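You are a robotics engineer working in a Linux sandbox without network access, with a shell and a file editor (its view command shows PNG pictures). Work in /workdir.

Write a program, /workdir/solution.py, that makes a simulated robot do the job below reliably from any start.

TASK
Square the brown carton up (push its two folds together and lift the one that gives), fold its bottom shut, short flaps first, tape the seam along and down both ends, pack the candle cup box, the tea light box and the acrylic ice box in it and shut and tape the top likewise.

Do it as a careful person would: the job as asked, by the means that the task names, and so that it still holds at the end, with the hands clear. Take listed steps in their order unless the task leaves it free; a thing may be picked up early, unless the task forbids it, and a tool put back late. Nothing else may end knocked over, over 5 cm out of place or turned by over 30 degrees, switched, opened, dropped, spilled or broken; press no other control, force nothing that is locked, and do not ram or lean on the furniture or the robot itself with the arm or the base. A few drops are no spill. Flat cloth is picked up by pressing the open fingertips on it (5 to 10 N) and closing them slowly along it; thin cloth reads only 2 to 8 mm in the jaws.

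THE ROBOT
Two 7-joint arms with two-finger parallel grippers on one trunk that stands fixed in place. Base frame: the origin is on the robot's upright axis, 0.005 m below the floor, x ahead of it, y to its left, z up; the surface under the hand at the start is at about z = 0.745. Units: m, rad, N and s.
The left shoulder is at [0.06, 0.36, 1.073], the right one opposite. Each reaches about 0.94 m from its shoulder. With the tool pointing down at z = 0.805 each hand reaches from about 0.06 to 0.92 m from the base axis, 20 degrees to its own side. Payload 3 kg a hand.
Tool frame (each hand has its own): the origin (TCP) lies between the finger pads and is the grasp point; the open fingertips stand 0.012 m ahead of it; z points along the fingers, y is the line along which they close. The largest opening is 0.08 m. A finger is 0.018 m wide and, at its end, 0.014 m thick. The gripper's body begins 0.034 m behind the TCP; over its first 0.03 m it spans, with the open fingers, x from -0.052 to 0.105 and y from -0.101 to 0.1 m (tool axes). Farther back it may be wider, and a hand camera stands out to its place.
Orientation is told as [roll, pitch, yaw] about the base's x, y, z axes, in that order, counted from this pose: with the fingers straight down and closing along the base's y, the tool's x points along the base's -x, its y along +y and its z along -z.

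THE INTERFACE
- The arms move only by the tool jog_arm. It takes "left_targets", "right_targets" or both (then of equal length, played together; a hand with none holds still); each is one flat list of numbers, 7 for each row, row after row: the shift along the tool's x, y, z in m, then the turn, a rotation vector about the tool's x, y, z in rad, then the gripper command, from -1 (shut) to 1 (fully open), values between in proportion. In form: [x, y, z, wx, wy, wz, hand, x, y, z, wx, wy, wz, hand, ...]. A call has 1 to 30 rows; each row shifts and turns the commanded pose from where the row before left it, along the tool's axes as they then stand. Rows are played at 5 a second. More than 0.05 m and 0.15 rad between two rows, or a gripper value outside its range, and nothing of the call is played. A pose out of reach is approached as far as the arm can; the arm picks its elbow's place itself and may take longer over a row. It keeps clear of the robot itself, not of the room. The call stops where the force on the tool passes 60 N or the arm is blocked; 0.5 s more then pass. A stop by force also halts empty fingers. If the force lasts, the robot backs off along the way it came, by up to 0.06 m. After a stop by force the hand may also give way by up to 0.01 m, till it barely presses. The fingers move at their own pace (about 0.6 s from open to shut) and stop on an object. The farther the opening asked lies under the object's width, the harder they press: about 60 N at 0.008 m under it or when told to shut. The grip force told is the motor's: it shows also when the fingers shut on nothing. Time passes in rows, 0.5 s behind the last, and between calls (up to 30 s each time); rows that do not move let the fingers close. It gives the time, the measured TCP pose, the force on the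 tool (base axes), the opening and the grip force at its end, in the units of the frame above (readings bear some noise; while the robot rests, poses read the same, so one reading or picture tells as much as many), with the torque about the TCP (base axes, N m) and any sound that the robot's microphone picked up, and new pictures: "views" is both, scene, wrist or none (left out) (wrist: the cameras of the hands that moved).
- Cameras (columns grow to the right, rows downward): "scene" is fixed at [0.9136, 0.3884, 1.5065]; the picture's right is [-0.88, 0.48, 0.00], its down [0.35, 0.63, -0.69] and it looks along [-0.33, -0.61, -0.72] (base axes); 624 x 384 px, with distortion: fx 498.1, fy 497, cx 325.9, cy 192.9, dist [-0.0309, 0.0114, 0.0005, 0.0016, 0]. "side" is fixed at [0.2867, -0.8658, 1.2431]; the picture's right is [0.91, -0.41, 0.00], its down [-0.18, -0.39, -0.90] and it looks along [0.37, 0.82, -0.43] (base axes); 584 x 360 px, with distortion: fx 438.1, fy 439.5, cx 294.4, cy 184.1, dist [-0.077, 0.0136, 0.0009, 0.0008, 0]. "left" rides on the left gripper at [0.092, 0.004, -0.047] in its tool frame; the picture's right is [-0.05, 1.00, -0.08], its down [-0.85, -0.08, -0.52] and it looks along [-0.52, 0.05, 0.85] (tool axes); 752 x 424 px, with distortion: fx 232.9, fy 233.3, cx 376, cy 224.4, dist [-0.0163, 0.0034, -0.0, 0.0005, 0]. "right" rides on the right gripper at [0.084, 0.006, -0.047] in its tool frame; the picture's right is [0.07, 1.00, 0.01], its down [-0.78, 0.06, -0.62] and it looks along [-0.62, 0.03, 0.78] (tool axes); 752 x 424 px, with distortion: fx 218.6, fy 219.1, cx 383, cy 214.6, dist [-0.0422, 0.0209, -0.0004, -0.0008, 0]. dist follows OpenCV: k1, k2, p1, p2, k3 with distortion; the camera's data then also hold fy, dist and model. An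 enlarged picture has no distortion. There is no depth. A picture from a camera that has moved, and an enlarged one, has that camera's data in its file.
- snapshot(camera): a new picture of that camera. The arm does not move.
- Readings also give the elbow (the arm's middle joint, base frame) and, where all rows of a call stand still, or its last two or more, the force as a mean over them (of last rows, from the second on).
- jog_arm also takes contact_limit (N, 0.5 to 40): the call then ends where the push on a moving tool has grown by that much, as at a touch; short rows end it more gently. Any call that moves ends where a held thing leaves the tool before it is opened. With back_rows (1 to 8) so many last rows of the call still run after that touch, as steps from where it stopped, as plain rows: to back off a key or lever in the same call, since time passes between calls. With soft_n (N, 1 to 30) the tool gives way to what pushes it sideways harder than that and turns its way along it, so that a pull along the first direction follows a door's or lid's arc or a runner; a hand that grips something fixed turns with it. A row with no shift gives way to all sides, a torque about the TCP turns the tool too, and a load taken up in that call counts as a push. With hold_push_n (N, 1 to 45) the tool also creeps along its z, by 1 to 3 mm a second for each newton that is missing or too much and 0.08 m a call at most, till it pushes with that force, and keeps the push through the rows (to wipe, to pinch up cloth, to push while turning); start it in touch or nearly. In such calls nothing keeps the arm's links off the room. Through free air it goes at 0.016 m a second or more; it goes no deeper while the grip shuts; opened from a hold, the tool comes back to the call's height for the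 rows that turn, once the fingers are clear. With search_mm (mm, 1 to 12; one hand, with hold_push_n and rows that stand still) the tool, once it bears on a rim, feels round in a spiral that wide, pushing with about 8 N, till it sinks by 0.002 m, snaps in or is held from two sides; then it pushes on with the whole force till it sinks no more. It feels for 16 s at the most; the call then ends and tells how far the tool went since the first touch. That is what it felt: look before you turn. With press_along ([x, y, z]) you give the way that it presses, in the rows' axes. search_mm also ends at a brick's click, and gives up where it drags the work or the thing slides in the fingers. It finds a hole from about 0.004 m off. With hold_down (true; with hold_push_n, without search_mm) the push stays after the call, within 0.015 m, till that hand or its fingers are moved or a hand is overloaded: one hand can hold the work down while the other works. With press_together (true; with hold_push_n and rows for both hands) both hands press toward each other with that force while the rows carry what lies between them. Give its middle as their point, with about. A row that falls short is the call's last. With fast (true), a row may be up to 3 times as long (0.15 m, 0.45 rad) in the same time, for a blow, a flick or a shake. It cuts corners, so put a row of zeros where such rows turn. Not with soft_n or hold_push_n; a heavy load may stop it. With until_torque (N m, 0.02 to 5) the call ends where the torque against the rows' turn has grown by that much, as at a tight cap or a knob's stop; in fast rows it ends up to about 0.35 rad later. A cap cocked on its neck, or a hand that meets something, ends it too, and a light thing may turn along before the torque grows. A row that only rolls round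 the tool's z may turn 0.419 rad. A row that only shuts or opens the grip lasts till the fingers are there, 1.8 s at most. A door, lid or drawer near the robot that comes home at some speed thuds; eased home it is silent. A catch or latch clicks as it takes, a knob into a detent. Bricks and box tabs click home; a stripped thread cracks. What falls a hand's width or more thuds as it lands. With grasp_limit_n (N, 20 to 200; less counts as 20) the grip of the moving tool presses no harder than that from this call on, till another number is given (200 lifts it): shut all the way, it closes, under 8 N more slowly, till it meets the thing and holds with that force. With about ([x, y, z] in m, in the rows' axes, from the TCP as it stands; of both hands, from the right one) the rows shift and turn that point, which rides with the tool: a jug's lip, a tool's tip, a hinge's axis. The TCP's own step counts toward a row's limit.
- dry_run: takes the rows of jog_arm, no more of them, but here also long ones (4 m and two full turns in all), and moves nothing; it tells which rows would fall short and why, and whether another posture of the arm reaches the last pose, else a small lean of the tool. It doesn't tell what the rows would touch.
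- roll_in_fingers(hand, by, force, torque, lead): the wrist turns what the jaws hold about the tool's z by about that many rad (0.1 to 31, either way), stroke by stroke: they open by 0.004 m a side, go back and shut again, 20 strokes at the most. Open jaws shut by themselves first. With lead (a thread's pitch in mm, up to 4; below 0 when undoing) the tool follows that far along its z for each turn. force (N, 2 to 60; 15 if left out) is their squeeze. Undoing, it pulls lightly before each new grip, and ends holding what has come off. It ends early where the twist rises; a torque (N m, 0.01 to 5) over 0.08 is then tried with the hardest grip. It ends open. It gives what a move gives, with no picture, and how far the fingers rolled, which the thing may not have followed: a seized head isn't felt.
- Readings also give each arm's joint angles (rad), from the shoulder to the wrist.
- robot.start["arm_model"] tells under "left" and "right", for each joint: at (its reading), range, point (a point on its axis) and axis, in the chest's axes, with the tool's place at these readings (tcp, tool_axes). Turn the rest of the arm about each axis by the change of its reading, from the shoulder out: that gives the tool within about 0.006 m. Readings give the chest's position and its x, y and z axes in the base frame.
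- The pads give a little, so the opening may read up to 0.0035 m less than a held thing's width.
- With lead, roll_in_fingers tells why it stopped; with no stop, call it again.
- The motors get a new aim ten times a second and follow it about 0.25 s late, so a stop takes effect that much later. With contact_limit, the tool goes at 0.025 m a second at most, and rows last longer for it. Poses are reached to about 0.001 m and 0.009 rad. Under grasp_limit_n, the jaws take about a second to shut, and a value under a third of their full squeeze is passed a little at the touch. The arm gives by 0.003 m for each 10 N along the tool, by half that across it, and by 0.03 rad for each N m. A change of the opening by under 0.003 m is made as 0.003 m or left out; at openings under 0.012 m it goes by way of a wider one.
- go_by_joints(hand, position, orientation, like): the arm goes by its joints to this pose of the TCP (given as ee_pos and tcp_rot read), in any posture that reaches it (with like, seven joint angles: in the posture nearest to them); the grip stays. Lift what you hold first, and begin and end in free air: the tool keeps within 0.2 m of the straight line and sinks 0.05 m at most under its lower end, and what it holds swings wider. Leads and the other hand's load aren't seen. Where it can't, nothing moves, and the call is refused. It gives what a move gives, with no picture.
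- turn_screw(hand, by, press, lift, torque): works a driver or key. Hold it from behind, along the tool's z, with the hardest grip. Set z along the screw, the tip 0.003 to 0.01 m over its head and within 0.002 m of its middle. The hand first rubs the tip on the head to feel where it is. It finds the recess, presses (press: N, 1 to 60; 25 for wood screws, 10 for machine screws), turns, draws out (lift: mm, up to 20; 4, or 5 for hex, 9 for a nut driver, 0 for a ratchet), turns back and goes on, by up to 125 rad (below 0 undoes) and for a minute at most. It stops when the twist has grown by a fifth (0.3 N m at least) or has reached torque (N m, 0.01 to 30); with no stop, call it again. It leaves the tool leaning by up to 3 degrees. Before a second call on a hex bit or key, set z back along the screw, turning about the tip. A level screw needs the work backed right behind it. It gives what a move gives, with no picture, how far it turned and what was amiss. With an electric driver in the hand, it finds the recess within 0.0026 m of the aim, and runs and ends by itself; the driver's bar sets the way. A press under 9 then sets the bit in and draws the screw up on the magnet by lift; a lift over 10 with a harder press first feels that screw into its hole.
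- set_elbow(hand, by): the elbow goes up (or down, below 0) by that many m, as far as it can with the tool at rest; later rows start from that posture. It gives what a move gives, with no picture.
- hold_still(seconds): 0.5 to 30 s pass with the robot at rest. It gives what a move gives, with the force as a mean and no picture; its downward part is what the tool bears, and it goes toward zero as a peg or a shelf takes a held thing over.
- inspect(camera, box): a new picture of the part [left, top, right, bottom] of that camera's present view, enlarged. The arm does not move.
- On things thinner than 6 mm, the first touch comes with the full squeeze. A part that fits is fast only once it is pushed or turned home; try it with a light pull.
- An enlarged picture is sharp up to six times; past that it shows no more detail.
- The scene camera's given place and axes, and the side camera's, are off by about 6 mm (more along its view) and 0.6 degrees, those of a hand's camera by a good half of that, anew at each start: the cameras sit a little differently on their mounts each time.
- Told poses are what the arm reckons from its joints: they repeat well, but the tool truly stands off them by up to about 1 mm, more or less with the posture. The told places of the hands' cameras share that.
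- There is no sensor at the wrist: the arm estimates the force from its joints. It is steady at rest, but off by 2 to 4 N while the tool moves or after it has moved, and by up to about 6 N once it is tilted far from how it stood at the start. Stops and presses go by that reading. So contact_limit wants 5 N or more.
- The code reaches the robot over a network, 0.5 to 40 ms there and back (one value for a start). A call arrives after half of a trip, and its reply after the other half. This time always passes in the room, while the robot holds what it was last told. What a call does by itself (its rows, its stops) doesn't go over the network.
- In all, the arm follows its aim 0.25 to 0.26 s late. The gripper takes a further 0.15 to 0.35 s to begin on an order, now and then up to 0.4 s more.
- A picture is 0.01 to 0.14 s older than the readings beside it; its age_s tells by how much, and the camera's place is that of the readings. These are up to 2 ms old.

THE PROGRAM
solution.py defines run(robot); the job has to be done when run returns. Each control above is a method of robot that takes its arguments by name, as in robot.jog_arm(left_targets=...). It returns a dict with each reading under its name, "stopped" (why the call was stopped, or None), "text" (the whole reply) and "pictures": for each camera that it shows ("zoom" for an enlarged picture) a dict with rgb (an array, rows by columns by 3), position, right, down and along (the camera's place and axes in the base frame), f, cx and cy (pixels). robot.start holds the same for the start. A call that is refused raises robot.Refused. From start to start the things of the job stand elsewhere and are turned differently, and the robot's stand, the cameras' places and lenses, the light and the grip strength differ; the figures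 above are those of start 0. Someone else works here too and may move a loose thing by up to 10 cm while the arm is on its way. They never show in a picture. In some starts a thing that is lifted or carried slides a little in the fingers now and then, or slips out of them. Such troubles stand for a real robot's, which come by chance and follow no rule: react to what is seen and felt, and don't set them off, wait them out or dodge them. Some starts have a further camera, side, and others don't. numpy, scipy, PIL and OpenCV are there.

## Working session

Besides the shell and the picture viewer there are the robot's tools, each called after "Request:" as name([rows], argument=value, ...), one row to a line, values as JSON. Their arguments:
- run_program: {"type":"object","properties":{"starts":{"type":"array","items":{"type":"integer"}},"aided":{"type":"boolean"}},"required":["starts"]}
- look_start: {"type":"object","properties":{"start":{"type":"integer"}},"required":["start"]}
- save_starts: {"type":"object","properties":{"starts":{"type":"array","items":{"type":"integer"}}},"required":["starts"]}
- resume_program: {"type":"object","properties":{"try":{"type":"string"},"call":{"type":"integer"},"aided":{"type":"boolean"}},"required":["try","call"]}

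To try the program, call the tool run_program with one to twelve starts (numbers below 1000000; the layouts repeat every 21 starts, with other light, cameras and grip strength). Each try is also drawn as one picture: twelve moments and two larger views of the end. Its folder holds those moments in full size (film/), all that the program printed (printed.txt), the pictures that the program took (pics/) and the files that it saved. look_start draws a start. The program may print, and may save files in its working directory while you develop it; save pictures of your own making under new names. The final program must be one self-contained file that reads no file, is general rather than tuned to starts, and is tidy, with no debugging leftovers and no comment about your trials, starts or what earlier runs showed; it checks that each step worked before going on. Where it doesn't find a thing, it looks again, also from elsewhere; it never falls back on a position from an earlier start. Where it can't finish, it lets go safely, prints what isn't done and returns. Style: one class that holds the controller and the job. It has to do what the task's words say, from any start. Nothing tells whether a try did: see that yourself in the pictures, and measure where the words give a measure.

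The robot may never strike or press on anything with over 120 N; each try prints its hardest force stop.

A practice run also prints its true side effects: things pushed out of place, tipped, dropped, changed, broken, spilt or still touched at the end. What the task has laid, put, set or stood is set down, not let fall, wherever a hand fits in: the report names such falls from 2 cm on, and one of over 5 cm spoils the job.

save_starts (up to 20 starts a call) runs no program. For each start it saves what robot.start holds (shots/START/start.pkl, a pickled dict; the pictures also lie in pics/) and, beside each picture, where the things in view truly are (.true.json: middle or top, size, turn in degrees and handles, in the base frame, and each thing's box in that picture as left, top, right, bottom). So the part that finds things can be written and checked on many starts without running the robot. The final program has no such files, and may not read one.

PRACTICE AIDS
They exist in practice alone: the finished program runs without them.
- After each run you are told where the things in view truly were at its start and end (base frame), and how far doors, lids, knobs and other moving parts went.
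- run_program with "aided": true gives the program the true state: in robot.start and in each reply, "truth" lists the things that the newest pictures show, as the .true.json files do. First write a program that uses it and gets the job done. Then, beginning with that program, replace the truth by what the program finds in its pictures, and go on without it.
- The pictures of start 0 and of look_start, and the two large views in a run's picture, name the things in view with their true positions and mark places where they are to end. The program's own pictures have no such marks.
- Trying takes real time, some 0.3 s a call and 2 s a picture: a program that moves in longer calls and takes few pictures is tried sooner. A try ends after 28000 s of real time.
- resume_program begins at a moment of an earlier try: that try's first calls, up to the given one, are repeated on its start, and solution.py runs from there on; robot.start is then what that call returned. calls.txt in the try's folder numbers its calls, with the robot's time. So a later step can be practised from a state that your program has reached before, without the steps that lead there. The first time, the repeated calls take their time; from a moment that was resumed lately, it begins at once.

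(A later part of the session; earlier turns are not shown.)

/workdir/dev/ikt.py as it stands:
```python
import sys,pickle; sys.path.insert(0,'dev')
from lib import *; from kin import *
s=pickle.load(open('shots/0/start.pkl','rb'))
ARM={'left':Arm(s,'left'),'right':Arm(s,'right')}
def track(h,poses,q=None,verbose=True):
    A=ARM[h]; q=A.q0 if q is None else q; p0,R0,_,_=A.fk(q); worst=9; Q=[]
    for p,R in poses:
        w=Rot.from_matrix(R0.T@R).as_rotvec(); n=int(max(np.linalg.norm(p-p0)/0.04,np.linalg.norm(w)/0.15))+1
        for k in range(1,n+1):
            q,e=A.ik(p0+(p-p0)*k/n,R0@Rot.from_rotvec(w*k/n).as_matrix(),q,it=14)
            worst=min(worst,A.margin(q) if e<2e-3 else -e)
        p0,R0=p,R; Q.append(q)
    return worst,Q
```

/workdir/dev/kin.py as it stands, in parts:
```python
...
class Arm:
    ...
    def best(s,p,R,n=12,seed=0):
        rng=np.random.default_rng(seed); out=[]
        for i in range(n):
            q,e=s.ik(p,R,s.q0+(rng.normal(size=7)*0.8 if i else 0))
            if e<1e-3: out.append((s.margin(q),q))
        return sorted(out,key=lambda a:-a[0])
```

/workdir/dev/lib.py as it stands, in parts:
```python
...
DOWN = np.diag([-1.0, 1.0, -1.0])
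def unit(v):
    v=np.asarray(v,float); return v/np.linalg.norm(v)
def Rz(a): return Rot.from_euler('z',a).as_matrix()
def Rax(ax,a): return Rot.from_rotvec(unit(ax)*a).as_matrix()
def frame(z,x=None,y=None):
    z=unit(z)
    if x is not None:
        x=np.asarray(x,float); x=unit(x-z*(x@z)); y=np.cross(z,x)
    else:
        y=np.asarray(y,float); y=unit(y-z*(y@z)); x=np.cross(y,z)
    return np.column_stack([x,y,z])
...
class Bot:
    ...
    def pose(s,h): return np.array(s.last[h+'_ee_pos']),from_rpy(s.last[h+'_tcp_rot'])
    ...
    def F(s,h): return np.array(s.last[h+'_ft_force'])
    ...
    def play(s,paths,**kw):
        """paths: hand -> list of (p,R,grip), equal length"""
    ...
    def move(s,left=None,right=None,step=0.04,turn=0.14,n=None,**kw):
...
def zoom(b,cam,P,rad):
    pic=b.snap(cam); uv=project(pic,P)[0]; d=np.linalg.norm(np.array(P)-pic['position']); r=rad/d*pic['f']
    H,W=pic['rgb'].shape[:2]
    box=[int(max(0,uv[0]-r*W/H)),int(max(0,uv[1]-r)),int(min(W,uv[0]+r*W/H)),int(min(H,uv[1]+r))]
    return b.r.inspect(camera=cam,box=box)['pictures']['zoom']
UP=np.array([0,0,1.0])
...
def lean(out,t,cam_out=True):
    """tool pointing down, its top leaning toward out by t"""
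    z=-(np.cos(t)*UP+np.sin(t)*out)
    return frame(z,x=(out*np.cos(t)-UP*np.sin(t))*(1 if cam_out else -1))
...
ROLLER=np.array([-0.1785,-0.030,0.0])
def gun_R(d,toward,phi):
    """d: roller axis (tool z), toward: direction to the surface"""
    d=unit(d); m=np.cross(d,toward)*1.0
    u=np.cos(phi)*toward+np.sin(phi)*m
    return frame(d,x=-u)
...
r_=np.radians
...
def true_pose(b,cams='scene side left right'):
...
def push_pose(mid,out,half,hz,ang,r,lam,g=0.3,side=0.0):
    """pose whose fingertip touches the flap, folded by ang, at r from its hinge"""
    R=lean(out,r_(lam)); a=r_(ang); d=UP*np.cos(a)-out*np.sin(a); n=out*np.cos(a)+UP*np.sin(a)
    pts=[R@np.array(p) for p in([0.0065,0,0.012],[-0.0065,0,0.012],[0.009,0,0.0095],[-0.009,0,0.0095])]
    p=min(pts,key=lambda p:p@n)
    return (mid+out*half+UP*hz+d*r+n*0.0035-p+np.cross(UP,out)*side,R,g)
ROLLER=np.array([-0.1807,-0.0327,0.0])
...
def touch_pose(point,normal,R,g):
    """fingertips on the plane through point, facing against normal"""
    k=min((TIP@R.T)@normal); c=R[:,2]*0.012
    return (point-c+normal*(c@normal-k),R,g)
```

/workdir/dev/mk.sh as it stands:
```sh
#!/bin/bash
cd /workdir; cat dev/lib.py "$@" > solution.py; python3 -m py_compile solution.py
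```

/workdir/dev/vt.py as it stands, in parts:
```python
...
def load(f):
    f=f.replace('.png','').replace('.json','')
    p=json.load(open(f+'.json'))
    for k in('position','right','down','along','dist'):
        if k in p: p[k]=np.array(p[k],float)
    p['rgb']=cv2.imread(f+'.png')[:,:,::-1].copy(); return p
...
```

```bash
cd /workdir && cat dev/e7.py dev/e8.py dev/e10.py dev/e6.py dev/e5.py; python3 - <<'EOF'
import json,glob
for s in range(21):
    T={}
    for f in glob.glob(f'shots/{s}/pics/*.true.json'):
        d=json.load(open(f)); d=d['things'] if isinstance(d,dict) else d
        for x in d: T[x['name']]=x
    print(s,[(k[:3],T[k]['size']) for k in('candle cup box','tea light box','acrylic ice box') if k in T])
EOF
```

```text
def run(robot):
    b=Bot(robot)
    b.move(right=(b.cmd['right'][0]+UP*0.03+[0,-0.08,0],))
    mid,C,th0,fl=true_pose(b,'scene side')
    S0=unit([C[0,0],C[1,0],0])
    def hands(mid,S,th,lam,up=0.0,g=None):
        N=np.cross(S,-UP); w=S*np.cos(th)+N*np.sin(th); m=S*np.sin(th)-N*np.cos(th); out={}
        for h,sg in(('left',-1),('right',1)):
            d=UP*np.cos(lam)+sg*m*np.sin(lam)
            out[h]=(mid+sg*S*A_/2+sg*m*0.00175+UP*(0.046+up)+d*0.05,frame(-d,x=-w),g)
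        return out
    lam=r_(10)
    b.move(**hands(mid,S0,th0,lam,0.06,0.0)); b.move(**hands(mid,S0,th0,lam),step=0.02)
    b.move(**hands(mid,S0,th0,lam,0,-1.0),n=2); b.show('pinched'); true_pose(b,'scene side')
    lam=r_(25); b.move(**hands(mid,S0,th0,lam,0.05),step=0.02)
    mid=np.array([0.5,-0.1,mid[2]]); S=unit([0,-1,0]); b.move(**hands(mid,S,th0,lam,0.05),step=0.02)
    last=np.degrees(th0)
    def to(t):
        nonlocal last
        n=int(abs(t-last)/5)+1; P=[hands(mid,S,r_(a),lam,0.05,-1.0) for a in np.linspace(last,t,n+1)[1:]]; P+=P[-1:]*3; last=t
        o=b.play({h:[p[h] for p in P] for h in('left','right')})
        print(t,'L',b.F('left'),np.array(o['left_moment']),'R',b.F('right'),np.array(o['right_moment']),o['left_finger_gap'],o['right_finger_gap']); true_pose(b,'scene side')
        return not(o['stopped'] or b.short)
    for t in(40,90,115,135,155,168):
        if not to(t): return
    to(90); lam=r_(12)
    b.move(**hands(mid,S,r_(90),lam,0.002),step=0.01); b.move(**hands(mid,S,r_(90),lam,0.002,0.0),n=2); true_pose(b,'scene side')
    b.move(**hands(mid,S,r_(90),r_(20),0.08,0.0)); true_pose(b,'scene side')
def run(robot):
    b=Bot(robot)
    mid,C,th0,fl=true_pose(b,'scene side')
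    S=unit([C[0,0],C[1,0],0]); N=np.cross(S,-UP)
    tipo=np.array([0.0065,0,0.012]); tipi=np.array([-0.009,0,0.0095])
    def push(out,half,hz,ang,r,lam,g=0.3):
        """pose whose fingertip touches the flap, folded by ang, at r from its hinge"""
        R=lean(out,r_(lam)); a=r_(ang); d=UP*np.cos(a)-out*np.sin(a); n=out*np.cos(a)+UP*np.sin(a)
        pts=[R@np.array(p) for p in([0.0065,0,0.012],[-0.0065,0,0.012],[0.009,0,0.0095],[-0.009,0,0.0095])]
        c=R@np.array([0,0,0.012]); k=min((p-c)@n for p in pts)
        return (mid+out*half+UP*hz+d*r+n*(0.0035-k)-c,R,g)
    def both(*a): return dict(left=push(-S,A_/2,0.046,*a),right=push(S,A_/2,0.046,*a))
    P=both(-35,0.05,35)
    b.move(**{h:(v[0]+UP*0.06,v[1],v[2]) for h,v in P.items()}); b.move(**P)
    for a in[(0,0.05,40),(30,0.04,50),(60,0.024,57),(90,0.02,57),(105,0.019,57),(122,0.018,55)]:
        b.move(**both(*a),step=0.008); b.move(left=(None,),n=3); print(a,b.F('left'),b.F('right')); true_pose(b,'scene side')
    b.move(**both(90,0.02,57),step=0.004);b.move(**both(60,0.02,57),step=0.004); true_pose(b,'scene side')
    b.move(left=(b.cmd['left'][0]+UP*0.1-S*0.05,),right=(b.cmd['right'][0]+UP*0.1+S*0.05,)); true_pose(b,'scene side')
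def run(robot):
    b=Bot(robot)
    mid,C,th0,fl=true_pose(b,'scene side')
    S=unit([C[0,0],C[1,0],0]); N=np.cross(S,-UP)
    if N[0]<0: N=-N
    b.move(right=([0.45,-0.4,1.05],DOWN,1.0))
    R=frame(-UP,x=-N)
    P=lambda h: mid-N*0.02+UP*(0.046+h+0.012)
    b.move(left=(P(0.12),R,1.0)); b.move(left=(P(0.045),))
    for h in(0.0,-0.02,-0.033,-0.041):
        b.move(left=(P(h),),step=0.008); b.move(left=(None,),n=3); print(h,b.F('left')); true_pose(b,'scene side left')
    b.move(left=(P(0.1),),step=0.02); true_pose(b,'scene side left')
    # turn the carton by a long flap
    Rp=frame(-UP,y=-N) if frame(-UP,y=-N)[1,0]>0 else frame(-UP,y=N)
    p=mid+N*(B_/2+0.00175)+UP*(0.0503+0.05)
    b.move(left=(p+UP*0.06,Rp,0.0)); b.move(left=(p,),step=0.02); b.move(left=(None,None,-1.0),n=2)
    Q=Rz(np.pi/2)
    m2=np.array([0.54,-0.1,mid[2]])
    path=[(mid+(m2-mid)*k/14+Rz(np.pi/2*k/14)@(p-mid)+UP*0.002,Rz(np.pi/2*k/14)@Rp,-1.0) for k in range(1,15)]
    b.play({'left':path}); b.move(left=(b.cmd['left'][0]-UP*0.002,None,0.0),n=2); b.show()
    b.move(left=(b.cmd['left'][0]+UP*0.07,)); true_pose(b,'scene side left')
def run(robot):
    b=Bot(robot)
    b.move(left=([0.45,0.3,1.05],DOWN,1.0),right=(b.cmd['right'][0]+UP*0.1,Rz(r_(66))@DOWN,1.0))
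    mid,C,th,fl=true_pose(b,'scene side'); S,T,N=C.T
    w=S*np.cos(th)+N*np.sin(th)
    hinge=mid+w*B_/2-T*0.0503
    be=r_(45); z=T*np.cos(be)-N*np.sin(be); R=frame(z,x=S); p=hinge-z*0.056
    b.move(right=(p-z*0.06+UP*0.05,R,1.0)); b.move(right=(p-T*0.04-UP*0.012,)); b.move(right=(p-UP*0.012,),step=0.02); b.move(right=(p,),step=0.02)
    b.move(right=(None,None,-1.0),n=2); b.show('pinched'); true_pose(b,'scene side')
    R2=Rax(S,r_(-60))@R
    b.move(right=(np.array([p[0],p[1],0.745+0.25]),R2),step=0.02); b.show('up'); true_pose(b,'scene side')
    b.move(right=(np.array([p[0],p[1],0.745+0.225]),Rax(S,r_(-50))@R),step=0.01); b.show('down'); true_pose(b,'scene side')
    b.move(right=(None,None,-0.3),n=2); b.move(right=(b.cmd['right'][0]+UP*0.06,),step=0.02); true_pose(b,'scene side')
A_,B_=0.19,0.135
def run(robot):
    b=Bot(robot)
    tip=np.array([-0.009,0,0.0095]); r=np.radians
    angles(b)
    c,ex,ey=carton_frame(b); c[2]=0.745
    def edge(l): return 0.0155*np.sin(r(l))+0.0025*np.cos(r(l))+0.0004
    A=c-ex*0.095+UP*0.0035; H=c+ex*0.095+UP*0.0035
    def go(th,rad,ll,lr,step=0.008):
        t=r(th); RR=lean(ex,r(lr))
        w=ex*np.cos(t)+UP*np.sin(t)
        l=None
        if ll:
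            hl=edge(ll); RL=lean(-ex,r(ll))
            pl=A+UP*(hl-0.0035)+ex*((hl-0.0035)/np.tan(t)-0.0035/np.sin(t))
            l=(tcp_for(RL,pl,tip),RL,0.0)
        pr=H+w*(B_-rad)+UP*0.003-ex*0.002
        b.move(left=l,right=(tcp_for(RR,pr,tip),RR,0.0),step=step,turn=0.05)
        b.move(right=(None,),n=3)
        FL,FR=b.F('left'),b.F('right')
        angles(b,tag='%d L %.1f %.1f R %.1f %.1f'%(th,FL@ex,FL[2],FR@ex,FR[2]))
    go(60,0,25,30); go(72,0,31,30); go(83,0.001,31,30)
    b.move(left=(b.cmd['left'][0]-ex*0.03+UP*0.02,)); angles(b); b.move(left=(b.cmd['left'][0]-ex*0.1+UP*0.2,lean(-ex,0)))
    for th in(92,104,116,128,140,150): go(th,0.001,0,25)
    b.take(robot.hold_still(seconds=2))
    for th in(140,128,116,104,92): go(th,-0.012,0,25)
    b.move(right=(b.cmd['right'][0]+UP*0.04,),step=0.01); angles(b)
0 [('can', [0.115, 0.052, 0.042]), ('tea', [0.12, 0.042, 0.038]), ('acr', [0.075, 0.05, 0.04])]
1 [('can', [0.115, 0.052, 0.042]), ('tea', [0.12, 0.042, 0.038]), ('acr', [0.075, 0.05, 0.04])]
2 [('can', [0.115, 0.052, 0.042]), ('tea', [0.12, 0.042, 0.038]), ('acr', [0.075, 0.05, 0.04])]
3 [('can', [0.115, 0.052, 0.042]), ('tea', [0.12, 0.042, 0.038]), ('acr', [0.075, 0.05, 0.04])]
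4 [('can', [0.115, 0.052, 0.042]), ('tea', [0.12, 0.042, 0.038]), ('acr', [0.075, 0.05, 0.04])]
5 [('can', [0.115, 0.052, 0.042]), ('tea', [0.12, 0.042, 0.038]), ('acr', [0.075, 0.05, 0.04])]
6 [('can', [0.115, 0.052, 0.042]), ('tea', [0.12, 0.042, 0.038]), ('acr', [0.075, 0.05, 0.04])]
7 [('can', [0.115, 0.052, 0.042]), ('tea', [0.12, 0.042, 0.038]), ('acr', [0.075, 0.05, 0.04])]
8 [('can', [0.115, 0.052, 0.042]), ('tea', [0.12, 0.042, 0.038]), ('acr', [0.075, 0.05, 0.04])]
9 [('can', [0.115, 0.052, 0.042]), ('tea', [0.12, 0.042, 0.038]), ('acr', [0.075, 0.05, 0.04])]
10 [('can', [0.115, 0.052, 0.042]), ('tea', [0.12, 0.042, 0.038]), ('acr', [0.075, 0.05, 0.04])]
11 [('can', [0.115, 0.052, 0.042]), ('tea', [0.12, 0.042, 0.038]), ('acr', [0.075, 0.05, 0.04])]
12 [('can', [0.115, 0.052, 0.042]), ('tea', [0.12, 0.042, 0.038]), ('acr', [0.075, 0.05, 0.04])]
13 [('can', [0.115, 0.052, 0.042]), ('tea', [0.12, 0.042, 0.038]), ('acr', [0.075, 0.05, 0.04])]
14 [('can', [0.115, 0.052, 0.042]), ('tea', [0.12, 0.042, 0.038]), ('acr', [0.075, 0.05, 0.04])]
15 [('can', [0.115, 0.052, 0.042]), ('tea', [0.12, 0.042, 0.038]), ('acr', [0.075, 0.05, 0.04])]
16 [('can', [0.115, 0.052, 0.042]), ('tea', [0.12, 0.042, 0.038]), ('acr', [0.075, 0.05, 0.04])]
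17 [('can', [0.115, 0.052, 0.042]), ('tea', [0.12, 0.042, 0.038]), ('acr', [0.075, 0.05, 0.04])]
18 [('can', [0.115, 0.052, 0.042]), ('tea', [0.12, 0.042, 0.038]), ('acr', [0.075, 0.05, 0.04])]
19 [('can', [0.115, 0.052, 0.042]), ('tea', [0.12, 0.042, 0.038]), ('acr', [0.075, 0.05, 0.04])]
20 [('can', [0.115, 0.052, 0.042]), ('tea', [0.12, 0.042, 0.038]), ('acr', [0.075, 0.05, 0.04])]
```

```bash
cd /workdir && tail -3 runs/041_start0/calls.txt && cat > dev/e20.py <<'EOF'
def run(robot):
    b=Bot(robot); b.quiet=True
    mid,C,th0,fl=true_pose(b,'scene side')
    S=unit([C[0,0],C[1,0],0]); S*=np.sign(S[0]); N=np.cross(UP,S); z0=mid[2]-0.0538
    def st(t):
        b.move(left=(None,),n=3); print(t,b.F('left'),b.F('right'),end=''); return true_pose(b,'scene side')
    b.move(left=([0.55,0.25,1.05],Rz(r_(90))@DOWN),right=([0.6,-0.25,1.05],Rz(r_(-90))@DOWN)); b.move(left=([0.55,0.3,1.05],DOWN,0.0))
    R=frame(-UP,x=N)
    for x in(0.062,0.05):
        p=mid-N*(0.0675+x); p[2]=z0+0.15
        b.move(right=(p+UP*0.08,R,-0.5)); b.move(right=(p,))
        b.move(right=(p-UP*0.125,),step=0.01,contact_limit=6); print(x,'flap top at z',-(z0+0.1716-b.pose('right')[0][2])); st('slot')
        zoom(b,'scene',mid+UP*0.1-N*0.06,0.1)
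        b.move(right=(b.cmd['right'][0]+UP*0.18,))
    mid,C,th0,fl=st('clear'); S=unit([C[0,0],C[1,0],0]); S*=np.sign(S[0]); N=np.cross(UP,S)
    def hands(a,up,g,back=0):
        out={}
        for h,o in(('left',N),('right',-N)):
            d=UP*np.cos(r_(a))+o*np.sin(r_(a))
            out[h]=(mid+o*0.0675+UP*(0.0503+up)+d*(0.052+back),frame(-d,x=-S),g)
        return out
    b.move(right=([0.6,-0.3,1.05],DOWN,1.0))
    def pre(up,g):
        out={}
        for h,o in(('left',N),('right',-N)):
            d=UP*np.cos(r_(35))+o*np.sin(r_(35))
            out[h]=(mid+o*0.0675+UP*(0.0503+0.052)+d*up,frame(-d,x=-S),g)
        return out
    b.move(**pre(0.08,0.5)); b.move(**pre(0,0.5),step=0.02); b.move(**hands(35,0,-1.0),n=5); b.move(left=(None,),n=3); st('pinch')
    last=35
    for a,up in((55,0.0),(75,0.02),(90,0.05),(100,0.07),(110,0.09),(120,0.11)):
        P=[hands(last+(a-last)*k/4,up,-1.0) for k in range(1,5)]; last=a
        o=b.play({h:[p[h] for p in P] for h in('left','right')}); st(a); print(np.array(b.last['left_moment']),b.last['left_finger_gap'])
        if o['stopped'] or b.short or abs(b.F('left')).max()>25: break
    for a in(80,60): b.move(**hands(a,0.05,-1.0))
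    b.move(**hands(55,0.001,-1.0),step=0.01); b.move(**hands(55,0.001,0.2),n=3); b.move(**hands(55,0.0,0.2,0.07)); st('free')
EOF
dev/mk.sh dev/e20.py
```

```text
311 277.6 s jog_arm
312 277.6 s snapshot
313 277.7 s snapshot
```

Request:
resume_program(try="041_start0", call=313, aided=true)

```text
start 0: the program ran to its end; ended at 331 s after 61 calls; force stops 0; side effects: none; picture: runs/042_start0/film.png
truly, at the start (base frame, m): brown carton middle [0.578, -0.151, 0.747], turned -114.0 degrees; candle cup box middle [0.765, 0.006, 0.766], turned -137.0 degrees; brown carton inside top [0.537, -0.133, 0.816], turned -114.0 degrees; tea light box middle [0.529, 0.085, 0.764], turned 107.0 degrees; acrylic ice box middle [0.431, 0.057, 0.765], turned -87.0 degrees; brown carton back top flap middle [0.601, -0.309, 0.755], turned to 0.0 degrees (shut 90.0, open 0.0); brown carton right top flap middle [0.587, -0.333, 0.749], turned to -0.0 degrees (shut 90.0, open 0.0); brown carton back wall middle [0.523, -0.275, 0.755], turned to 178.0 degrees (shut 90.0, open 0.0); brown carton right wall middle [0.512, -0.3, 0.749], turned to 2.0 degrees (shut 90.0, open 0.0); red tape gun middle [0.661, -0.464, 0.774], turned 61.0 degrees; brown carton front top flap middle [0.655, -0.185, 0.747], turned to 0.0 degrees (shut 90.0, open 0.0); brown carton left top flap middle [0.663, -0.158, 0.753], turned to 0.0 degrees (shut 90.0, open 0.0); brown carton back bottom flap middle [0.445, -0.241, 0.755], turned to 0.0 degrees (shut 90.0, open 0.0); brown carton left wall middle [0.589, -0.126, 0.753], turned to 2.0 degrees (shut 90.0, open 0.0); brown carton right bottom flap middle [0.438, -0.267, 0.749], turned to -0.0 degrees (shut 90.0, open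 0.0); brown carton front bottom flap middle [0.5, -0.117, 0.747], turned to 0.0 degrees (shut 90.0, open 0.0)
truly, at the end (base frame, m): brown carton middle [0.607, -0.16, 0.797], turned -178.0 degrees; candle cup box middle [0.765, 0.006, 0.766], turned -137.0 degrees; brown carton inside top [0.605, -0.091, 0.753], turned -178.0 degrees; tea light box middle [0.529, 0.085, 0.764], turned 107.0 degrees; acrylic ice box middle [0.403, 0.075, 0.765], turned -115.0 degrees; brown carton front top flap middle [0.608, -0.189, 0.867], turned to -56.4 degrees (shut 90.0, open 0.0); brown carton back top flap middle [0.596, 0.006, 0.868], turned to -53.8 degrees (shut 90.0, open 0.0); brown carton back wall middle [0.596, -0.022, 0.797], turned to 92.9 degrees (shut 90.0, open 0.0); brown carton right top flap middle [0.504, -0.094, 0.879], turned to -0.6 degrees (shut 90.0, open 0.0); brown carton left top flap middle [0.699, -0.088, 0.879], turned to -1.1 degrees (shut 90.0, open 0.0); brown carton front bottom flap middle [0.606, -0.126, 0.747], turned to 90.2 degrees (shut 90.0, open 0.0); brown carton right wall middle [0.505, -0.094, 0.797], turned to 87.1 degrees (shut 90.0, open 0.0); brown carton left wall middle [0.698, -0.088, 0.797], turned to 87.1 degrees (shut 90.0, open 0.0); brown carton back bottom flap middle [0.597, -0.056, 0.747], turned to 90.2 degrees (shut 90.0, open 0.0); brown carton left bottom flap middle [0.664, -0.091, 0.751], turned to 89.9 degrees (shut 90.0, open 0.0); brown carton right bottom flap middle [0.539, -0.091, 0.751], turned to 89.9 degrees (shut 90.0, open 0.0)
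truly, parts that move: brown carton back top flap turns from 90 (shut) to 0 (open) degrees: 0 at the start, -109.8 to 1.4 on the way, -53.8 at the end; brown carton right top flap turns from 90 (shut) to 0 (open) degrees: -0 at the start, -0.8 to -0 on the way, -0.6 at the end; brown carton back wall turns from 90 (shut) to 0 (open) degrees: 178 at the start, 92.9 to 178 on the way, 92.9 at the end; brown carton right wall turns from 90 (shut) to 0 (open) degrees: 2 at the start, 2 to 87.1 on the way, 87.1 at the end; brown carton front top flap turns from 90 (shut) to 0 (open) degrees: 0 at the start, -106 to 0.5 on the way, -56.4 at the end; brown carton left top flap turns from 90 (shut) to 0 (open) degrees: 0 at the start, -1.1 to 0 on the way, -1.1 at the end; brown carton back bottom flap turns from 90 (shut) to 0 (open) degrees: 0 at the start, 0 to 90.4 on the way, 90.2 at the end; brown carton left wall turns from 90 (shut) to 0 (open) degrees: 2 at the start, 2 to 87.1 on the way, 87.1 at the end
   th 87.1 bb=90 fb=90 lb=90 rb=90 bt=1 lt=-1 mid [ 0.603 -0.078  0.797] yaw -179 T [-0.  0.  1.] err 0.001
0.062 flap top at z -0.07590463218099264
slot [-0.1  0.4  0.1] [0.  0.  1.1]   th 87.1 bb=90 fb=90 lb=90 rb=90 bt=1 lt=-1 mid [ 0.603 -0.08   0.797] yaw -179 T [-0. -0.  1.] err 0.001
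0.05 flap top at z -0.07970463218099266
slot [0.  0.6 0.4] [-0.8  0.7  1.8]   th 87.1 bb=90 fb=90 lb=90 rb=90 bt=1 lt=-1 mid [ 0.603 -0.081  0.797] yaw -179 T [-0.  0.  1.] err 0.001
clear [-0.1  1.   1.3] [-1.5 -0.2 -0.3]   th 87.1 bb=90 fb=90 lb=90 rb=90 bt=1 lt=-1 mid [ 0.603 -0.081  0.797] yaw -179 T [-0.  0.  1.] err 0.001
pinch [ 0.3 -5.8 -0.7] [0.1 5.1 1.2]   th 87.1 bb=90 fb=90 lb=90 rb=90 bt=-32 ft=-37 lt=-1 mid [ 0.603 -0.086  0.802] yaw -179 T [-0.    0.05  1.  ] err 0.001
55 [ 1.  -8.6  0.9] [ 0.4  9.6 -0.1]   th 87.1 bb=90 fb=90 lb=90 rb=90 bt=-53 ft=-56 lt=-1 mid [ 0.602 -0.087  0.801] yaw -179 T [-0.    0.03  1.  ] err 0.001
[ 0.51 -0.17  0.11] 0.0032
75 [ 1.8 -8.3  0.2] [-0.4  7.5  0. ]   th 87.1 bb=90 fb=90 lb=90 rb=90 bt=-74 ft=-74 lt=-1 mid [ 0.602 -0.086  0.819] yaw -179 T [0.   0.01 1.  ] err 0.001
[ 0.43 -0.01 -0.08] 0.0032
90 [ 2.5 -9.6  1.4] [-1.4  8.7  0.8]   th 87.1 bb=90 fb=90 lb=90 rb=90 bt=-89 ft=-88 lt=-1 mid [ 0.602 -0.086  0.847] yaw -179 T [-0.   -0.01  1.  ] err 0.001
[ 0.7  -0.34  0.08] 0.0032
100 [ 1.4 -9.6  1.1] [-0.8  7.5  1.2]   th 87.1 bb=90 fb=90 lb=90 rb=90 bt=-100 ft=-97 lt=-1 mid [ 0.602 -0.084  0.866] yaw -179 T [ 0.   -0.03  1.  ] err 0.001
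[ 0.71 -0.11  0.1 ] 0.0032
110 [ 1.2 -1.8  0.6] [-0.3  0.1  0.3]   th 87.1 bb=90 fb=90 lb=90 rb=90 bt=-110 ft=-106 lt=-1 mid [ 0.602 -0.084  0.884] yaw -179 T [ 0.   -0.03  1.  ] err 0.001
[ 0.55 -0.35  0.12] 0.0032
free [0.1 1.6 1.1] [0.7 1.1 1.7]   th 87.1 bb=90 fb=90 lb=90 rb=90 bt=-54 ft=-56 lt=-1 mid [ 0.602 -0.091  0.797] yaw -178 T [0. 0. 1.] err 0.001
```

```bash
cd /workdir && cat dev/lay.py; python3 dev/lay.py 0 12
```

```text
import sys,json,glob; sys.path.insert(0,'dev')
from vt import *
res=0.0042; ru=(-0.85,0.6); rv=(0.15,1.3)
def px(P): return tuple(int(round(a)) for a in((-P[1]-(-0.6))/res,(rv[1]-P[0])/res))
ims=[]
for k in range(21):
    T={}
    for f in glob.glob('shots/%d/pics/*.true.json'%k):
        for t in json.load(open(f))['things']: T[t['name']]=t
    z=T['candle cup box']['foot_top_z'][0]
    p=load('shots/%d/pics/000_scene'%k)
    im=ortho(p,[0,0,z],np.array([0,-1,0.]),np.array([1,0,0.]),(-0.6,0.85),rv,res)[:,:,::-1].copy()
    for n,t in T.items():
        if 'size' in t and 'centre' in t and 'flap' not in n and 'wall' not in n:
            a=np.radians(t['yaw']); u=np.array([np.cos(a),np.sin(a)]); v=np.array([-u[1],u[0]]); c=np.array(t['centre'][:2]); L,W=t['size'][:2]
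            if n=='brown carton': c=c+u*0.0675; L,W=0.325,0.236; cv2.line(im,px(c),px(c-v*0.118),(0,0,255),2)
            cv2.polylines(im,[np.array([px(c+u*L/2*i+v*W/2*j) for i,j in((1,1),(1,-1),(-1,-1),(-1,1))])],True,(255,255,0),1)
    for s in(0.36,-0.36): cv2.circle(im,px((0.06,s)),int(0.8/res),(0,255,0),1)
    cv2.drawMarker(im,px((0.55,0)),(255,0,255),0,8)
    cv2.putText(im,str(k),(4,16),0,0.6,(0,0,255),2); ims.append(im)
a,b=int(sys.argv[1]),int(sys.argv[2]); ims=ims[a:b]
while len(ims)%4: ims.append(ims[0]*0)
cv2.imwrite('tmp/a.png',np.vstack([np.hstack(ims[i:i+4]) for i in range(0,len(ims),4)]))
```

View /workdir/tmp/a.png

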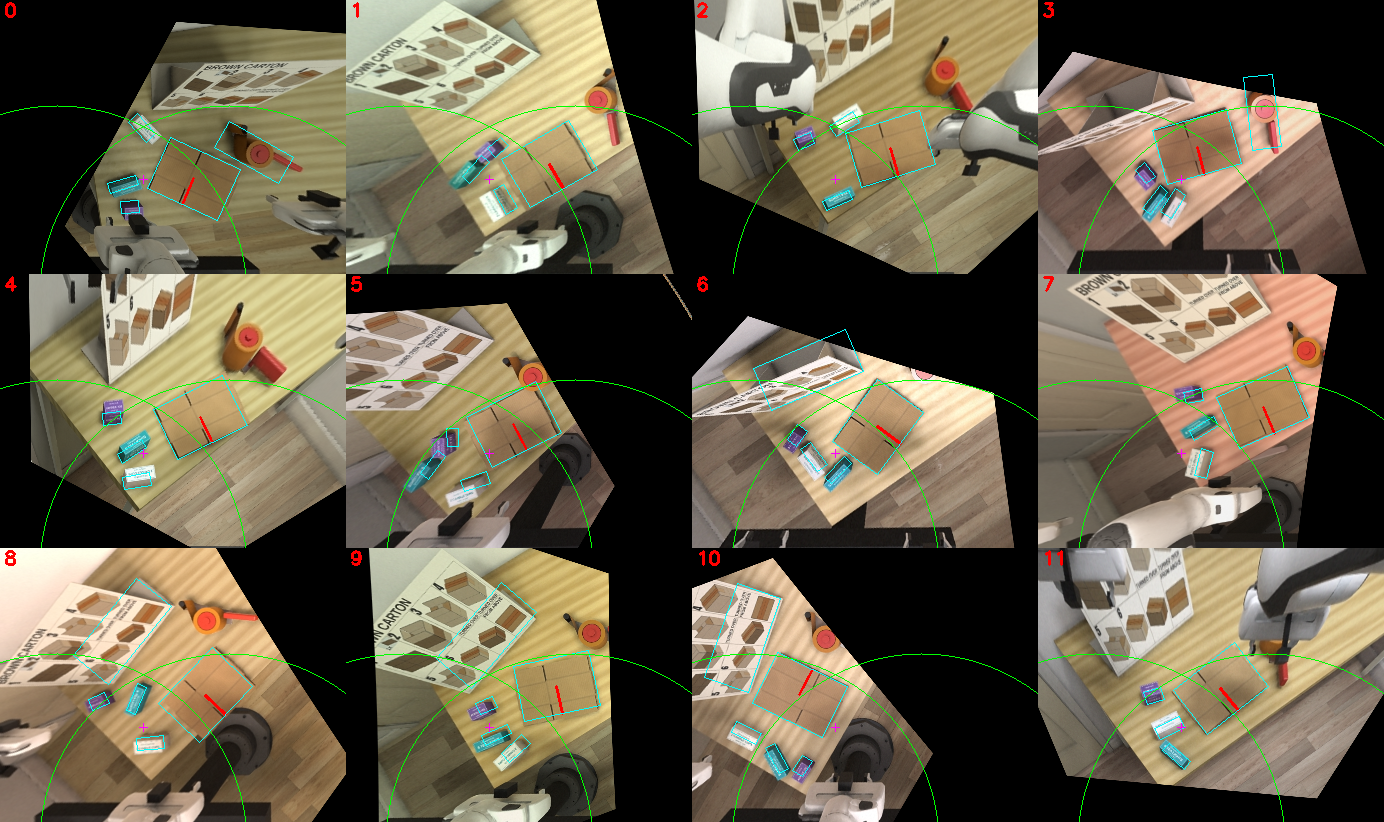

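```bash
cd /workdir && cat > dev/scan.py <<'EOF'
import sys; sys.path.insert(0,'dev')
from ikt import *
def rv(w):
    t=np.linalg.norm(w,axis=-1)[...,None,None]+1e-12; K=np.zeros(w.shape[:-1]+(3,3))
    K[...,0,1],K[...,0,2],K[...,1,2]=-w[...,2],w[...,1],-w[...,0]; K=(K-np.swapaxes(K,-1,-2))/t
    return np.eye(3)+np.sin(t)*K+(1-np.cos(t))*K@K
def fk(A,q):
    S=rv(A.ax*(q-A.q0)[...,None]); R=np.broadcast_to(np.eye(3),q.shape[:-1]+(3,3)); t=np.zeros(q.shape[:-1]+(3,)); X=[];P=[]
    for i in range(7):
        X.append(R@A.ax[i]); P.append(R@A.pt[i]+t); t=t+np.einsum('nij,nj->ni',R,A.pt[i]-S[:,i]@A.pt[i]); R=R@S[:,i]
    return R@A.tcp+t,R@A.R,np.stack(X,1),np.stack(P,1)
def btrack(h,seq):
    """seq: list of (p[n,3],R[n,3,3]); returns worst margin per n"""
    A=ARM[h]; n=len(seq[0][0]); q=np.tile(A.q0,(n,1)); mid=(A.lo+A.hi)/2; half=(A.hi-A.lo)/2; worst=np.full(n,9.)
    p0,R0,_,_=fk(A,q)
    for j,(p1,R1) in enumerate(seq):
        w=Rot.from_matrix(np.swapaxes(R0,1,2)@R1).as_rotvec(); m=int(max(np.linalg.norm(p1-p0,axis=1).max()/0.06,np.linalg.norm(w,axis=1).max()/0.25))+1
        for k in range(1,m+1):
            p=p0+(p1-p0)*k/m; R=R0@rv(w*k/m)
            for it in range(14 if k==m else 4):
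                pp,RR,X,P=fk(A,q); e=np.c_[p-pp,0.3*Rot.from_matrix(R@np.swapaxes(RR,1,2)).as_rotvec()]
                J=np.swapaxes(np.concatenate([np.cross(X,pp[:,None]-P),0.3*X],2),1,2); Jt=np.swapaxes(J,1,2)
                Ji=Jt@np.linalg.inv(J@Jt+1e-4*np.eye(6)); u=(q-mid)/half; u[:,3]*=0.7; g=-0.15*u**5*(it<8)
                dq=np.einsum('nij,nj->ni',Ji,e)+np.einsum('nij,nj->ni',np.eye(7)-Ji@J,g)
                dq*=np.minimum(1,0.3/(np.abs(dq).max(1,keepdims=True)+1e-9)); q=np.clip(q+dq,A.lo,A.hi)
        err=np.linalg.norm(e,axis=1); mg=np.minimum(q-A.lo,A.hi-q); mg[:,3]=np.minimum(q[:,3]-0.55,A.hi[3]-q[:,3])
        if j: worst=np.minimum(worst,np.where(err<2e-3,mg.min(1),-1))
        p0,R0=p1,R1
    return worst
T0=0.74
def ops(mid0,S):
    N=np.cross(UP,S); O={}
    hi=mid0+UP*0.119; lo=mid0+UP*0.0538
    def pin(m,o,half,hz,a,cam,up=0):
        d=UP*np.cos(r_(a))+o*np.sin(r_(a)); return (m+o*half+UP*(hz+up)+d*0.052,frame(-d,x=cam))
    via=lambda p,R:(p+UP*0.1,R)
    def add(k,h,P): O[k,h]=[via(*P[0])]+P
    for h,sg in(('left',1),('right',-1)):
        add('splayL',h,[pin(lo,sg*N,.0675,.05,a,-S,u) for a,u in((35,0),(70,.02),(105,.08),(55,0))])
        add('splayS',h,[pin(lo,-sg*S,.095,.046,a,-N,u) for a,u in((20,0),(70,.02),(105,.08),(55,0),(-35,0))])
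        add('shear',h,[pin(hi,-sg*S,.095,.046,20,-Rz(r_(a))@N) for a in(0,-25,25)])
        add('pushS',h,[push_pose(m,-sg*S,.095,.046,*a)[:2] for m in(hi,lo) for a in((-35,.05,35),(60,.024,57),(105,.019,57))])
        add('pushL',h,[push_pose(m,sg*N,.0675,.05,*a)[:2] for m in(hi,lo) for a in((-65,.05,50),(20,.055,35),(95,.035,42))])
        add('flip',h,[touch_pose(mid0+UP*z+sg*N*0.07,sg*N,Rax(N,r_(al))@lean(sg*N,r_(77+26*al/180)),1)[:2] for z,al in((.11,0),(.17,0),(.17,60),(.17,120),(.17,180),(.063,180))])
    add('hold','right',[(m+UP*0.03-N*0.032,frame(-UP,x=-N)) for m in(hi,lo)])
    for k,m in(('tapeB',hi),('tapeT',lo)):
        at=lambda x,z,a:(m+S*x+UP*z-gun_R(N,-UP,r_(a))@ROLLER,gun_R(N,-UP,r_(a)))
        O[k,'right']=[(np.array([0.6,-0.3,1.1]),at(0,0,-70)[1])]+[at(*a) for a in((.13,.1,10),(.104,.007,10),(.104,.066,10),(-.005,.0635,10),(-.088,.062,-45),(-.117,.064,-62),(-.106,.005,-65),(-.107,.005,-32))]
    return O
if __name__=='__main__':
    G=[(x,y,a) for y in(0,-0.1,-0.2) for x in(0.5,0.55,0.6,0.65,0.7) for a in(15,0,-15,-30,-45,-60,-75,-90,-105)]
    A=[ops(np.array([x,y,T0]),Rz(r_(a))[:,0]) for x,y,a in G]; res={}
    for k in A[0]:
        w=btrack(k[1],[(np.array([o[k][j][0] for o in A]),np.array([o[k][j][1] for o in A])) for j in range(len(A[0][k]))])
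        res[k[0]]=np.minimum(res.get(k[0],9),w)
    print(' '*12+' '.join('%-9s'%k for k in res))
    for i in range(0,len(G),9):
        print('%5.2f %5.2f '%G[i][:2],' '.join(''.join('#' if v>0.15 else '+' if v>0.02 else '.' for v in w[i:i+9]) for w in res.values()))
EOF
time python3 dev/scan.py
```

```text
            splayL    splayS    shear     pushS     pushL     flip      hold      tapeB     tapeT    
 0.50  0.00  ####..... .....#### ..####### .....#### ####..... ####..... ######### ......... +........
 0.55  0.00  ####+.... .....#### .+++##### .....#### ####+.... ####..... ######### #++...... #++......
 0.60  0.00  ####..... .....#### ....##### ....##### #####.... ####..... ######### .##...... .##......
 0.65  0.00  ####..... ......### ....##### .....#### ####..... ####..... ######### .+#...... .+#......
 0.70  0.00  ###...... ......### .....#### .....#### ####..... ###...... ######### ..#+..... ..#+.....
 0.50 -0.10  ####+.... ......### ..+.+#### .....#### ####..... ####+.... ######### ......... .........
 0.55 -0.10  #####.... ......### ....+#### .....#### #####.... #####.... ######### +........ #........
 0.60 -0.10  ####..... ......### ....##### .....#### #####.... ####..... ######### #++...... #++......
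 0.65 -0.10  ###...... ......### ...+##### .....#### ####..... ####..... ######### .##+..... .##+.....
 0.70 -0.10  ###...... ......... ....##### .....#### ###...... ###...... ######### ..##..... ..##.....
 0.50 -0.20  ####+.... .......## .....#### ....+#### ####..... ####+.... ######### +........ +........
 0.55 -0.20  .###..... .......## ....+#### ......### #####.... ####..... ######### #........ #........
 0.60 -0.20  .###..... ......... ...+##### ......### ####..... ####..... ######### #+.+..... #+.+.....
 0.65 -0.20  ###...... ......... ...###### .....+### ####..... ###...... ######### .#+#..... .#+#.....
 0.70 -0.20  ###...... ......... ....##### .....#### ###...... ##+...... ######### ..##..... ..##.....
real	0m2.401s
user	0m2.524s
sys	0m0.028s
```

```bash
cd /workdir && python3 dev/lay.py 12 21
```

```text
(no output)
```

View /workdir/tmp/a.png

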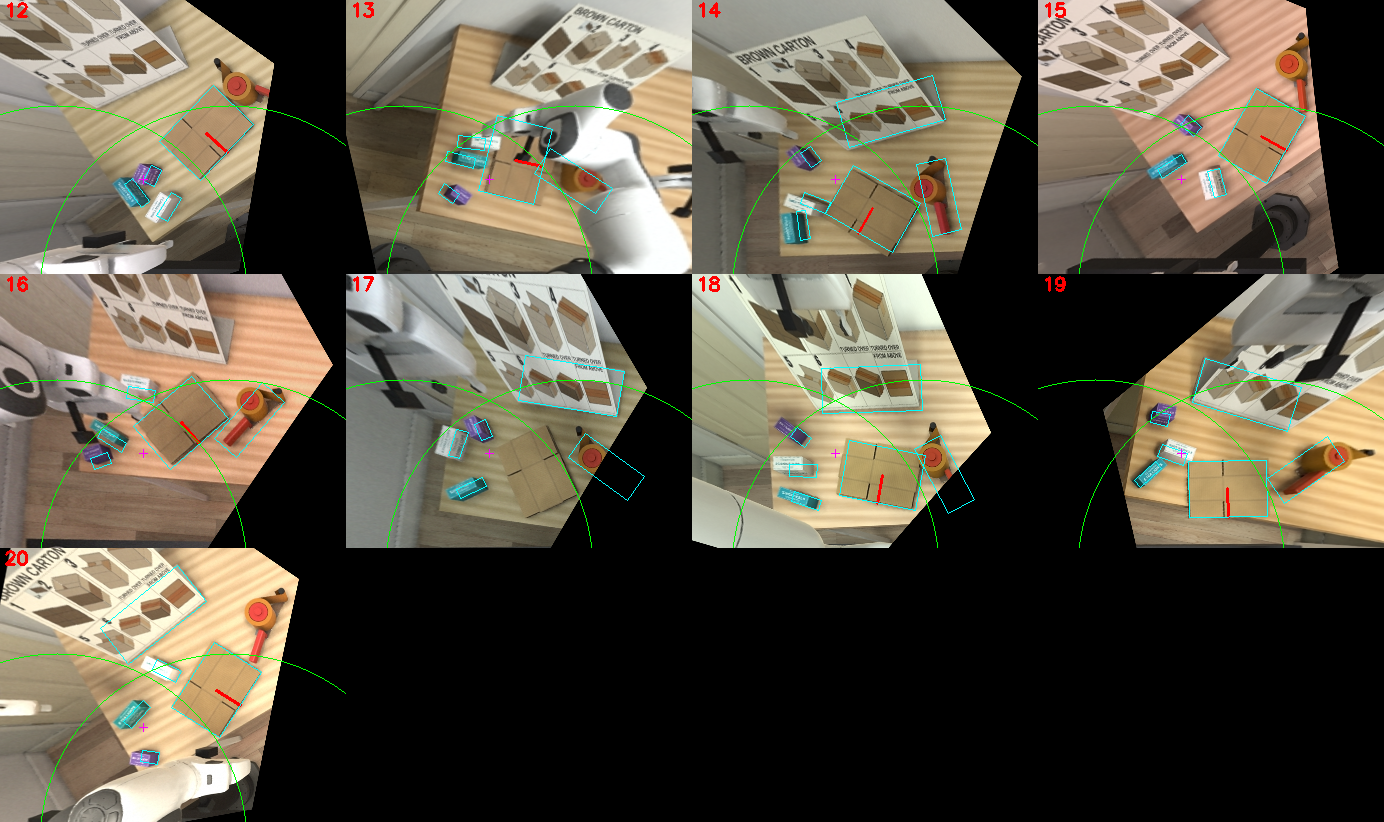

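```bash
cd /workdir && cat > dev/scan2.py <<'EOF'
import sys; sys.path.insert(0,'dev')
from scan import *
Y=(60,45,30,15,0,-15,-30,-45,-60,-75,-90,-105,-120)
G=[(x,y,a) for y in(0,-0.1,-0.2) for x in(0.45,0.5,0.55,0.6,0.65,0.7) for a in Y]
def tape(m,S,pitch,flip):
    N=np.cross(UP,S); Q=Rax([0,1,0],r_(-pitch))@Rz(np.pi*flip)
    at=lambda x,z,a:(m+S*x+UP*z-gun_R(N,-UP,r_(a))@ROLLER,gun_R(N,-UP,r_(a))@Q)
    v=at(0,0,-70)[1]; yaw=np.arctan2(-v[1,0],-v[0,0])
    P=[at(*a) for a in((.13,.1,-30),(.13,.1,10),(.104,.007,10),(.104,.066,10),(-.005,.0635,10),(-.088,.062,-45),(-.117,.064,-62),(-.106,.005,-65),(-.107,.005,-32))]
    return [(np.array([0.55,-0.3,1.1]),Rz(yaw)@DOWN)]+P
res={}
for pitch,flip in((0,0),(15,0),(30,0),(45,0),(0,1),(30,1),(45,1)):
    w=9
    for h in(0.119,0.054):
        A=[tape(np.array([x,y,T0+h]),Rz(r_(a))[:,0],pitch,flip) for x,y,a in G]
        w=np.minimum(w,btrack('right',[(np.array([o[j][0] for o in A]),np.array([o[j][1] for o in A])) for j in range(len(A[0]))]))
    res[pitch,flip]=w
print(Y); print(' '*12+' '.join('%-13s'%str(k) for k in res)); n=len(Y)
for i in range(0,len(G),n):
    print('%5.2f %5.2f '%G[i][:2],' '.join(''.join('#' if v>0.15 else '+' if v>0.02 else '.' for v in w[i:i+n]) for w in res.values()))
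print(tape(np.zeros(3),np.array([1.,0,0]),30,0)[2][1])
EOF
time python3 dev/scan2.py
```

```text
(60, 45, 30, 15, 0, -15, -30, -45, -60, -75, -90, -105, -120)
            (0, 0)        (15, 0)       (30, 0)       (45, 0)       (0, 1)        (30, 1)       (45, 1)      
 0.45  0.00  +#+.......... .#........... .+........... .....#....... ............+ ......+...... .....#...++..
 0.50  0.00  ..#.......... ..+.......... ............. ............. ............+ ............. .....++##+...
 0.55  0.00  ...#++....... ...++........ ............. ............. ............. ............. ......####...
 0.60  0.00  ....##....... ....#........ ....+........ ............. ............. .......+.#... .......###...
 0.65  0.00  ....+#....... ............. .......+..... ............. ............. .......++#... .......###...
 0.70  0.00  .....#+...... ............. .......+..... ............. ............. .......+++... .......##....
 0.45 -0.10  ##+.......... ##........... #+.....+..... #....++...... ............. ............. .....++.#+...
 0.50 -0.10  .##.......... .#+.......... .+.....+..... .....+#...... ............. .......+..... .....+...#+..
 0.55 -0.10  ..#+......... ..+.......... ............. ......+...... ............. ............. ......+...+..
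 0.60 -0.10  ...#++....... .....+....... ............. ............. ............. ............. .............
 0.65 -0.10  ....##+...... ....+#....... ............. ............. ............. .........#... ........###..
 0.70 -0.10  .....##...... .....#....... ............. ......+...... ............. .........+... .......+##...
 0.45 -0.20  ###.......... ##+.......... ##.....+..... ##........... ............. .......+..... .+......+....
 0.50 -0.20  ###+......... ###.......... ##+.....+.... ##....+...... ............. .......+..... ........##+..
 0.55 -0.20  ..##......... ..#+......... ..+.......... ......+#..... ............. ............. ......+#.#++.
 0.60 -0.20  ...#+.+...... ...+......... ............. ............. ............. ............. ........#..+.
 0.65 -0.20  ....#+#...... ....++....... .....+....... ............. ............. ............. .........#...
 0.70 -0.20  .....##...... .....#+...... ............. ............. ............. ..........#.. ........###..
[[ 0.1504  0.9848 -0.0868]
 [ 0.5     0.      0.866 ]
 [ 0.8529 -0.1736 -0.4924]]
real	0m6.712s
user	0m6.882s
sys	0m0.032s
```

```bash
cd /workdir && cat > dev/scan3.py <<'EOF'
import sys; sys.path.insert(0,'dev')
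from scan import *
def tape(m,S,pitch,flip):
    N=np.cross(UP,S); Q=Rax([0,1,0],r_(-pitch))@Rz(np.pi*flip)
    at=lambda x,z,a:(m+S*x+UP*z-gun_R(N,-UP,r_(a))@ROLLER,gun_R(N,-UP,r_(a))@Q)
    return [at(*a) for a in((.104,.007,10),(.104,.066,10),(-.005,.0635,10),(-.088,.062,-45),(-.106,.005,-65))]
A=ARM['right']; print(A.lo,A.hi)
for pitch,flip in((0,0),(30,0),(30,1)):
  for yaw in(0,-45,-90):
    print(pitch,flip,yaw)
    for p,R in tape(np.array([0.5,-0.1,T0+0.054]),Rz(r_(yaw))[:,0],pitch,flip)[::2]:
        b=A.best(p,R,n=10); b=[x for x in b if abs(x[1][0])<2]
        print('  ',np.round(p,2),[ (round(m,2),np.round(q,1).tolist()) for m,q in b[:1]])
EOF
python3 dev/scan3.py | sed 's/np.float64//g'
```

```text
[-2.8623 -1.7279 -2.8623  0.1047 -2.8623 -0.576  -3.6477] [2.8623 1.7279 2.8623 3.0369 2.8623 3.1241 2.0769]
0 0 0
   [ 0.67 -0.1   0.97] [((1.12), [0.2, 0.6, -0.1, 1.9, 1.7, 1.5, 0.9])]
   [ 0.56 -0.1   1.03] [((0.77), [-0.5, 0.3, 0.7, 2.3, 1.6, 1.3, 0.8])]
   [ 0.24 -0.1   0.91] [((0.09), [-1.1, 1.4, 0.5, 2.8, -1.9, -0.5, 1.5])]
0 0 -45
   [ 0.62 -0.22  0.97] [((0.58), [-0.6, 0.3, 0.6, 2.4, 2.3, 1.1, 0.4])]
   [ 0.54 -0.14  1.03] [((0.32), [0.9, -0.1, -0.7, 2.7, 2.5, 1.1, 0.4])]
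   [0.32 0.08 0.91] [((0.1), [-0.5, 1.4, 1.1, 2.7, 2.8, 1.4, -2.3])]
0 0 -90
   [ 0.5  -0.27  0.97] [((0.14), [-0.9, -0.4, 1.4, 2.9, -2.7, 1.1, 0.4])]
   [ 0.5  -0.16  1.03] [((0.3), [-0.5, -0.5, 1.2, 2.7, -2.4, 0.9, 0.1])]
   [0.5  0.16 0.91] [((0.88), [1.1, 0.7, 0.0, 1.9, -2.0, 1.4, -1.6])]
30 0 0
   [ 0.67 -0.1   0.97] [((0.99), [0.7, 0.6, -0.6, 1.8, 1.5, 1.4, 1.1])]
   [ 0.56 -0.1   1.03] [((0.84), [1.2, 0.2, -1.1, 2.2, 1.4, 1.3, 1.1])]
   [ 0.24 -0.1   0.91] []
30 0 -45
   [ 0.62 -0.22  0.97] [((0.7), [-0.7, 0.2, 0.8, 2.3, 1.9, 0.6, 0.9])]
   [ 0.54 -0.14  1.03] [((0.55), [1.1, -0.2, -0.7, 2.5, 2.0, 0.4, 0.9])]
   [0.32 0.08 0.91] [((0.49), [0.9, 0.3, 0.4, 2.5, -2.1, 1.3, -1.6])]
30 0 -90
   [ 0.5  -0.27  0.97] [((0.21), [-1.8, 1.0, 1.7, 2.8, -2.6, 0.8, -1.2])]
   [ 0.5  -0.16  1.03] [((0.44), [0.1, -0.3, 0.3, 2.6, -2.3, 0.3, -0.4])]
   [0.5  0.16 0.91] [((0.94), [1.1, 0.8, 0.1, 1.6, -1.4, 1.5, -1.9])]
30 1 0
   [ 0.67 -0.1   0.97] [((1.22), [0.2, 0.5, 0.0, 1.8, 1.2, 1.2, -2.0])]
   [ 0.56 -0.1   1.03] [((0.84), [1.1, 0.2, -0.9, 2.2, 1.3, 1.3, -2.0])]
   [ 0.24 -0.1   0.91] []
30 1 -45
   [ 0.62 -0.22  0.97] [((0.69), [0.0, 0.1, 0.1, 2.3, 1.9, 0.6, -2.2])]
   [ 0.54 -0.14  1.03] [((0.54), [0.5, -0.1, -0.1, 2.5, 2.0, 0.5, -2.1])]
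   [0.32 0.08 0.91] [((0.49), [0.7, 0.3, 0.6, 2.5, -2.1, 1.3, 1.6])]
30 1 -90
   [ 0.5  -0.27  0.97] [((0.17), [1.4, -1.3, -1.5, 2.9, -2.6, 1.0, 1.7])]
   [ 0.5  -0.16  1.03] [((0.43), [-0.8, -1.2, 1.5, 2.6, 2.3, 0.3, -0.9])]
   [0.5  0.16 0.91] [((0.86), [1.0, 0.8, 0.2, 1.6, -1.5, 1.6, 1.2])]
```

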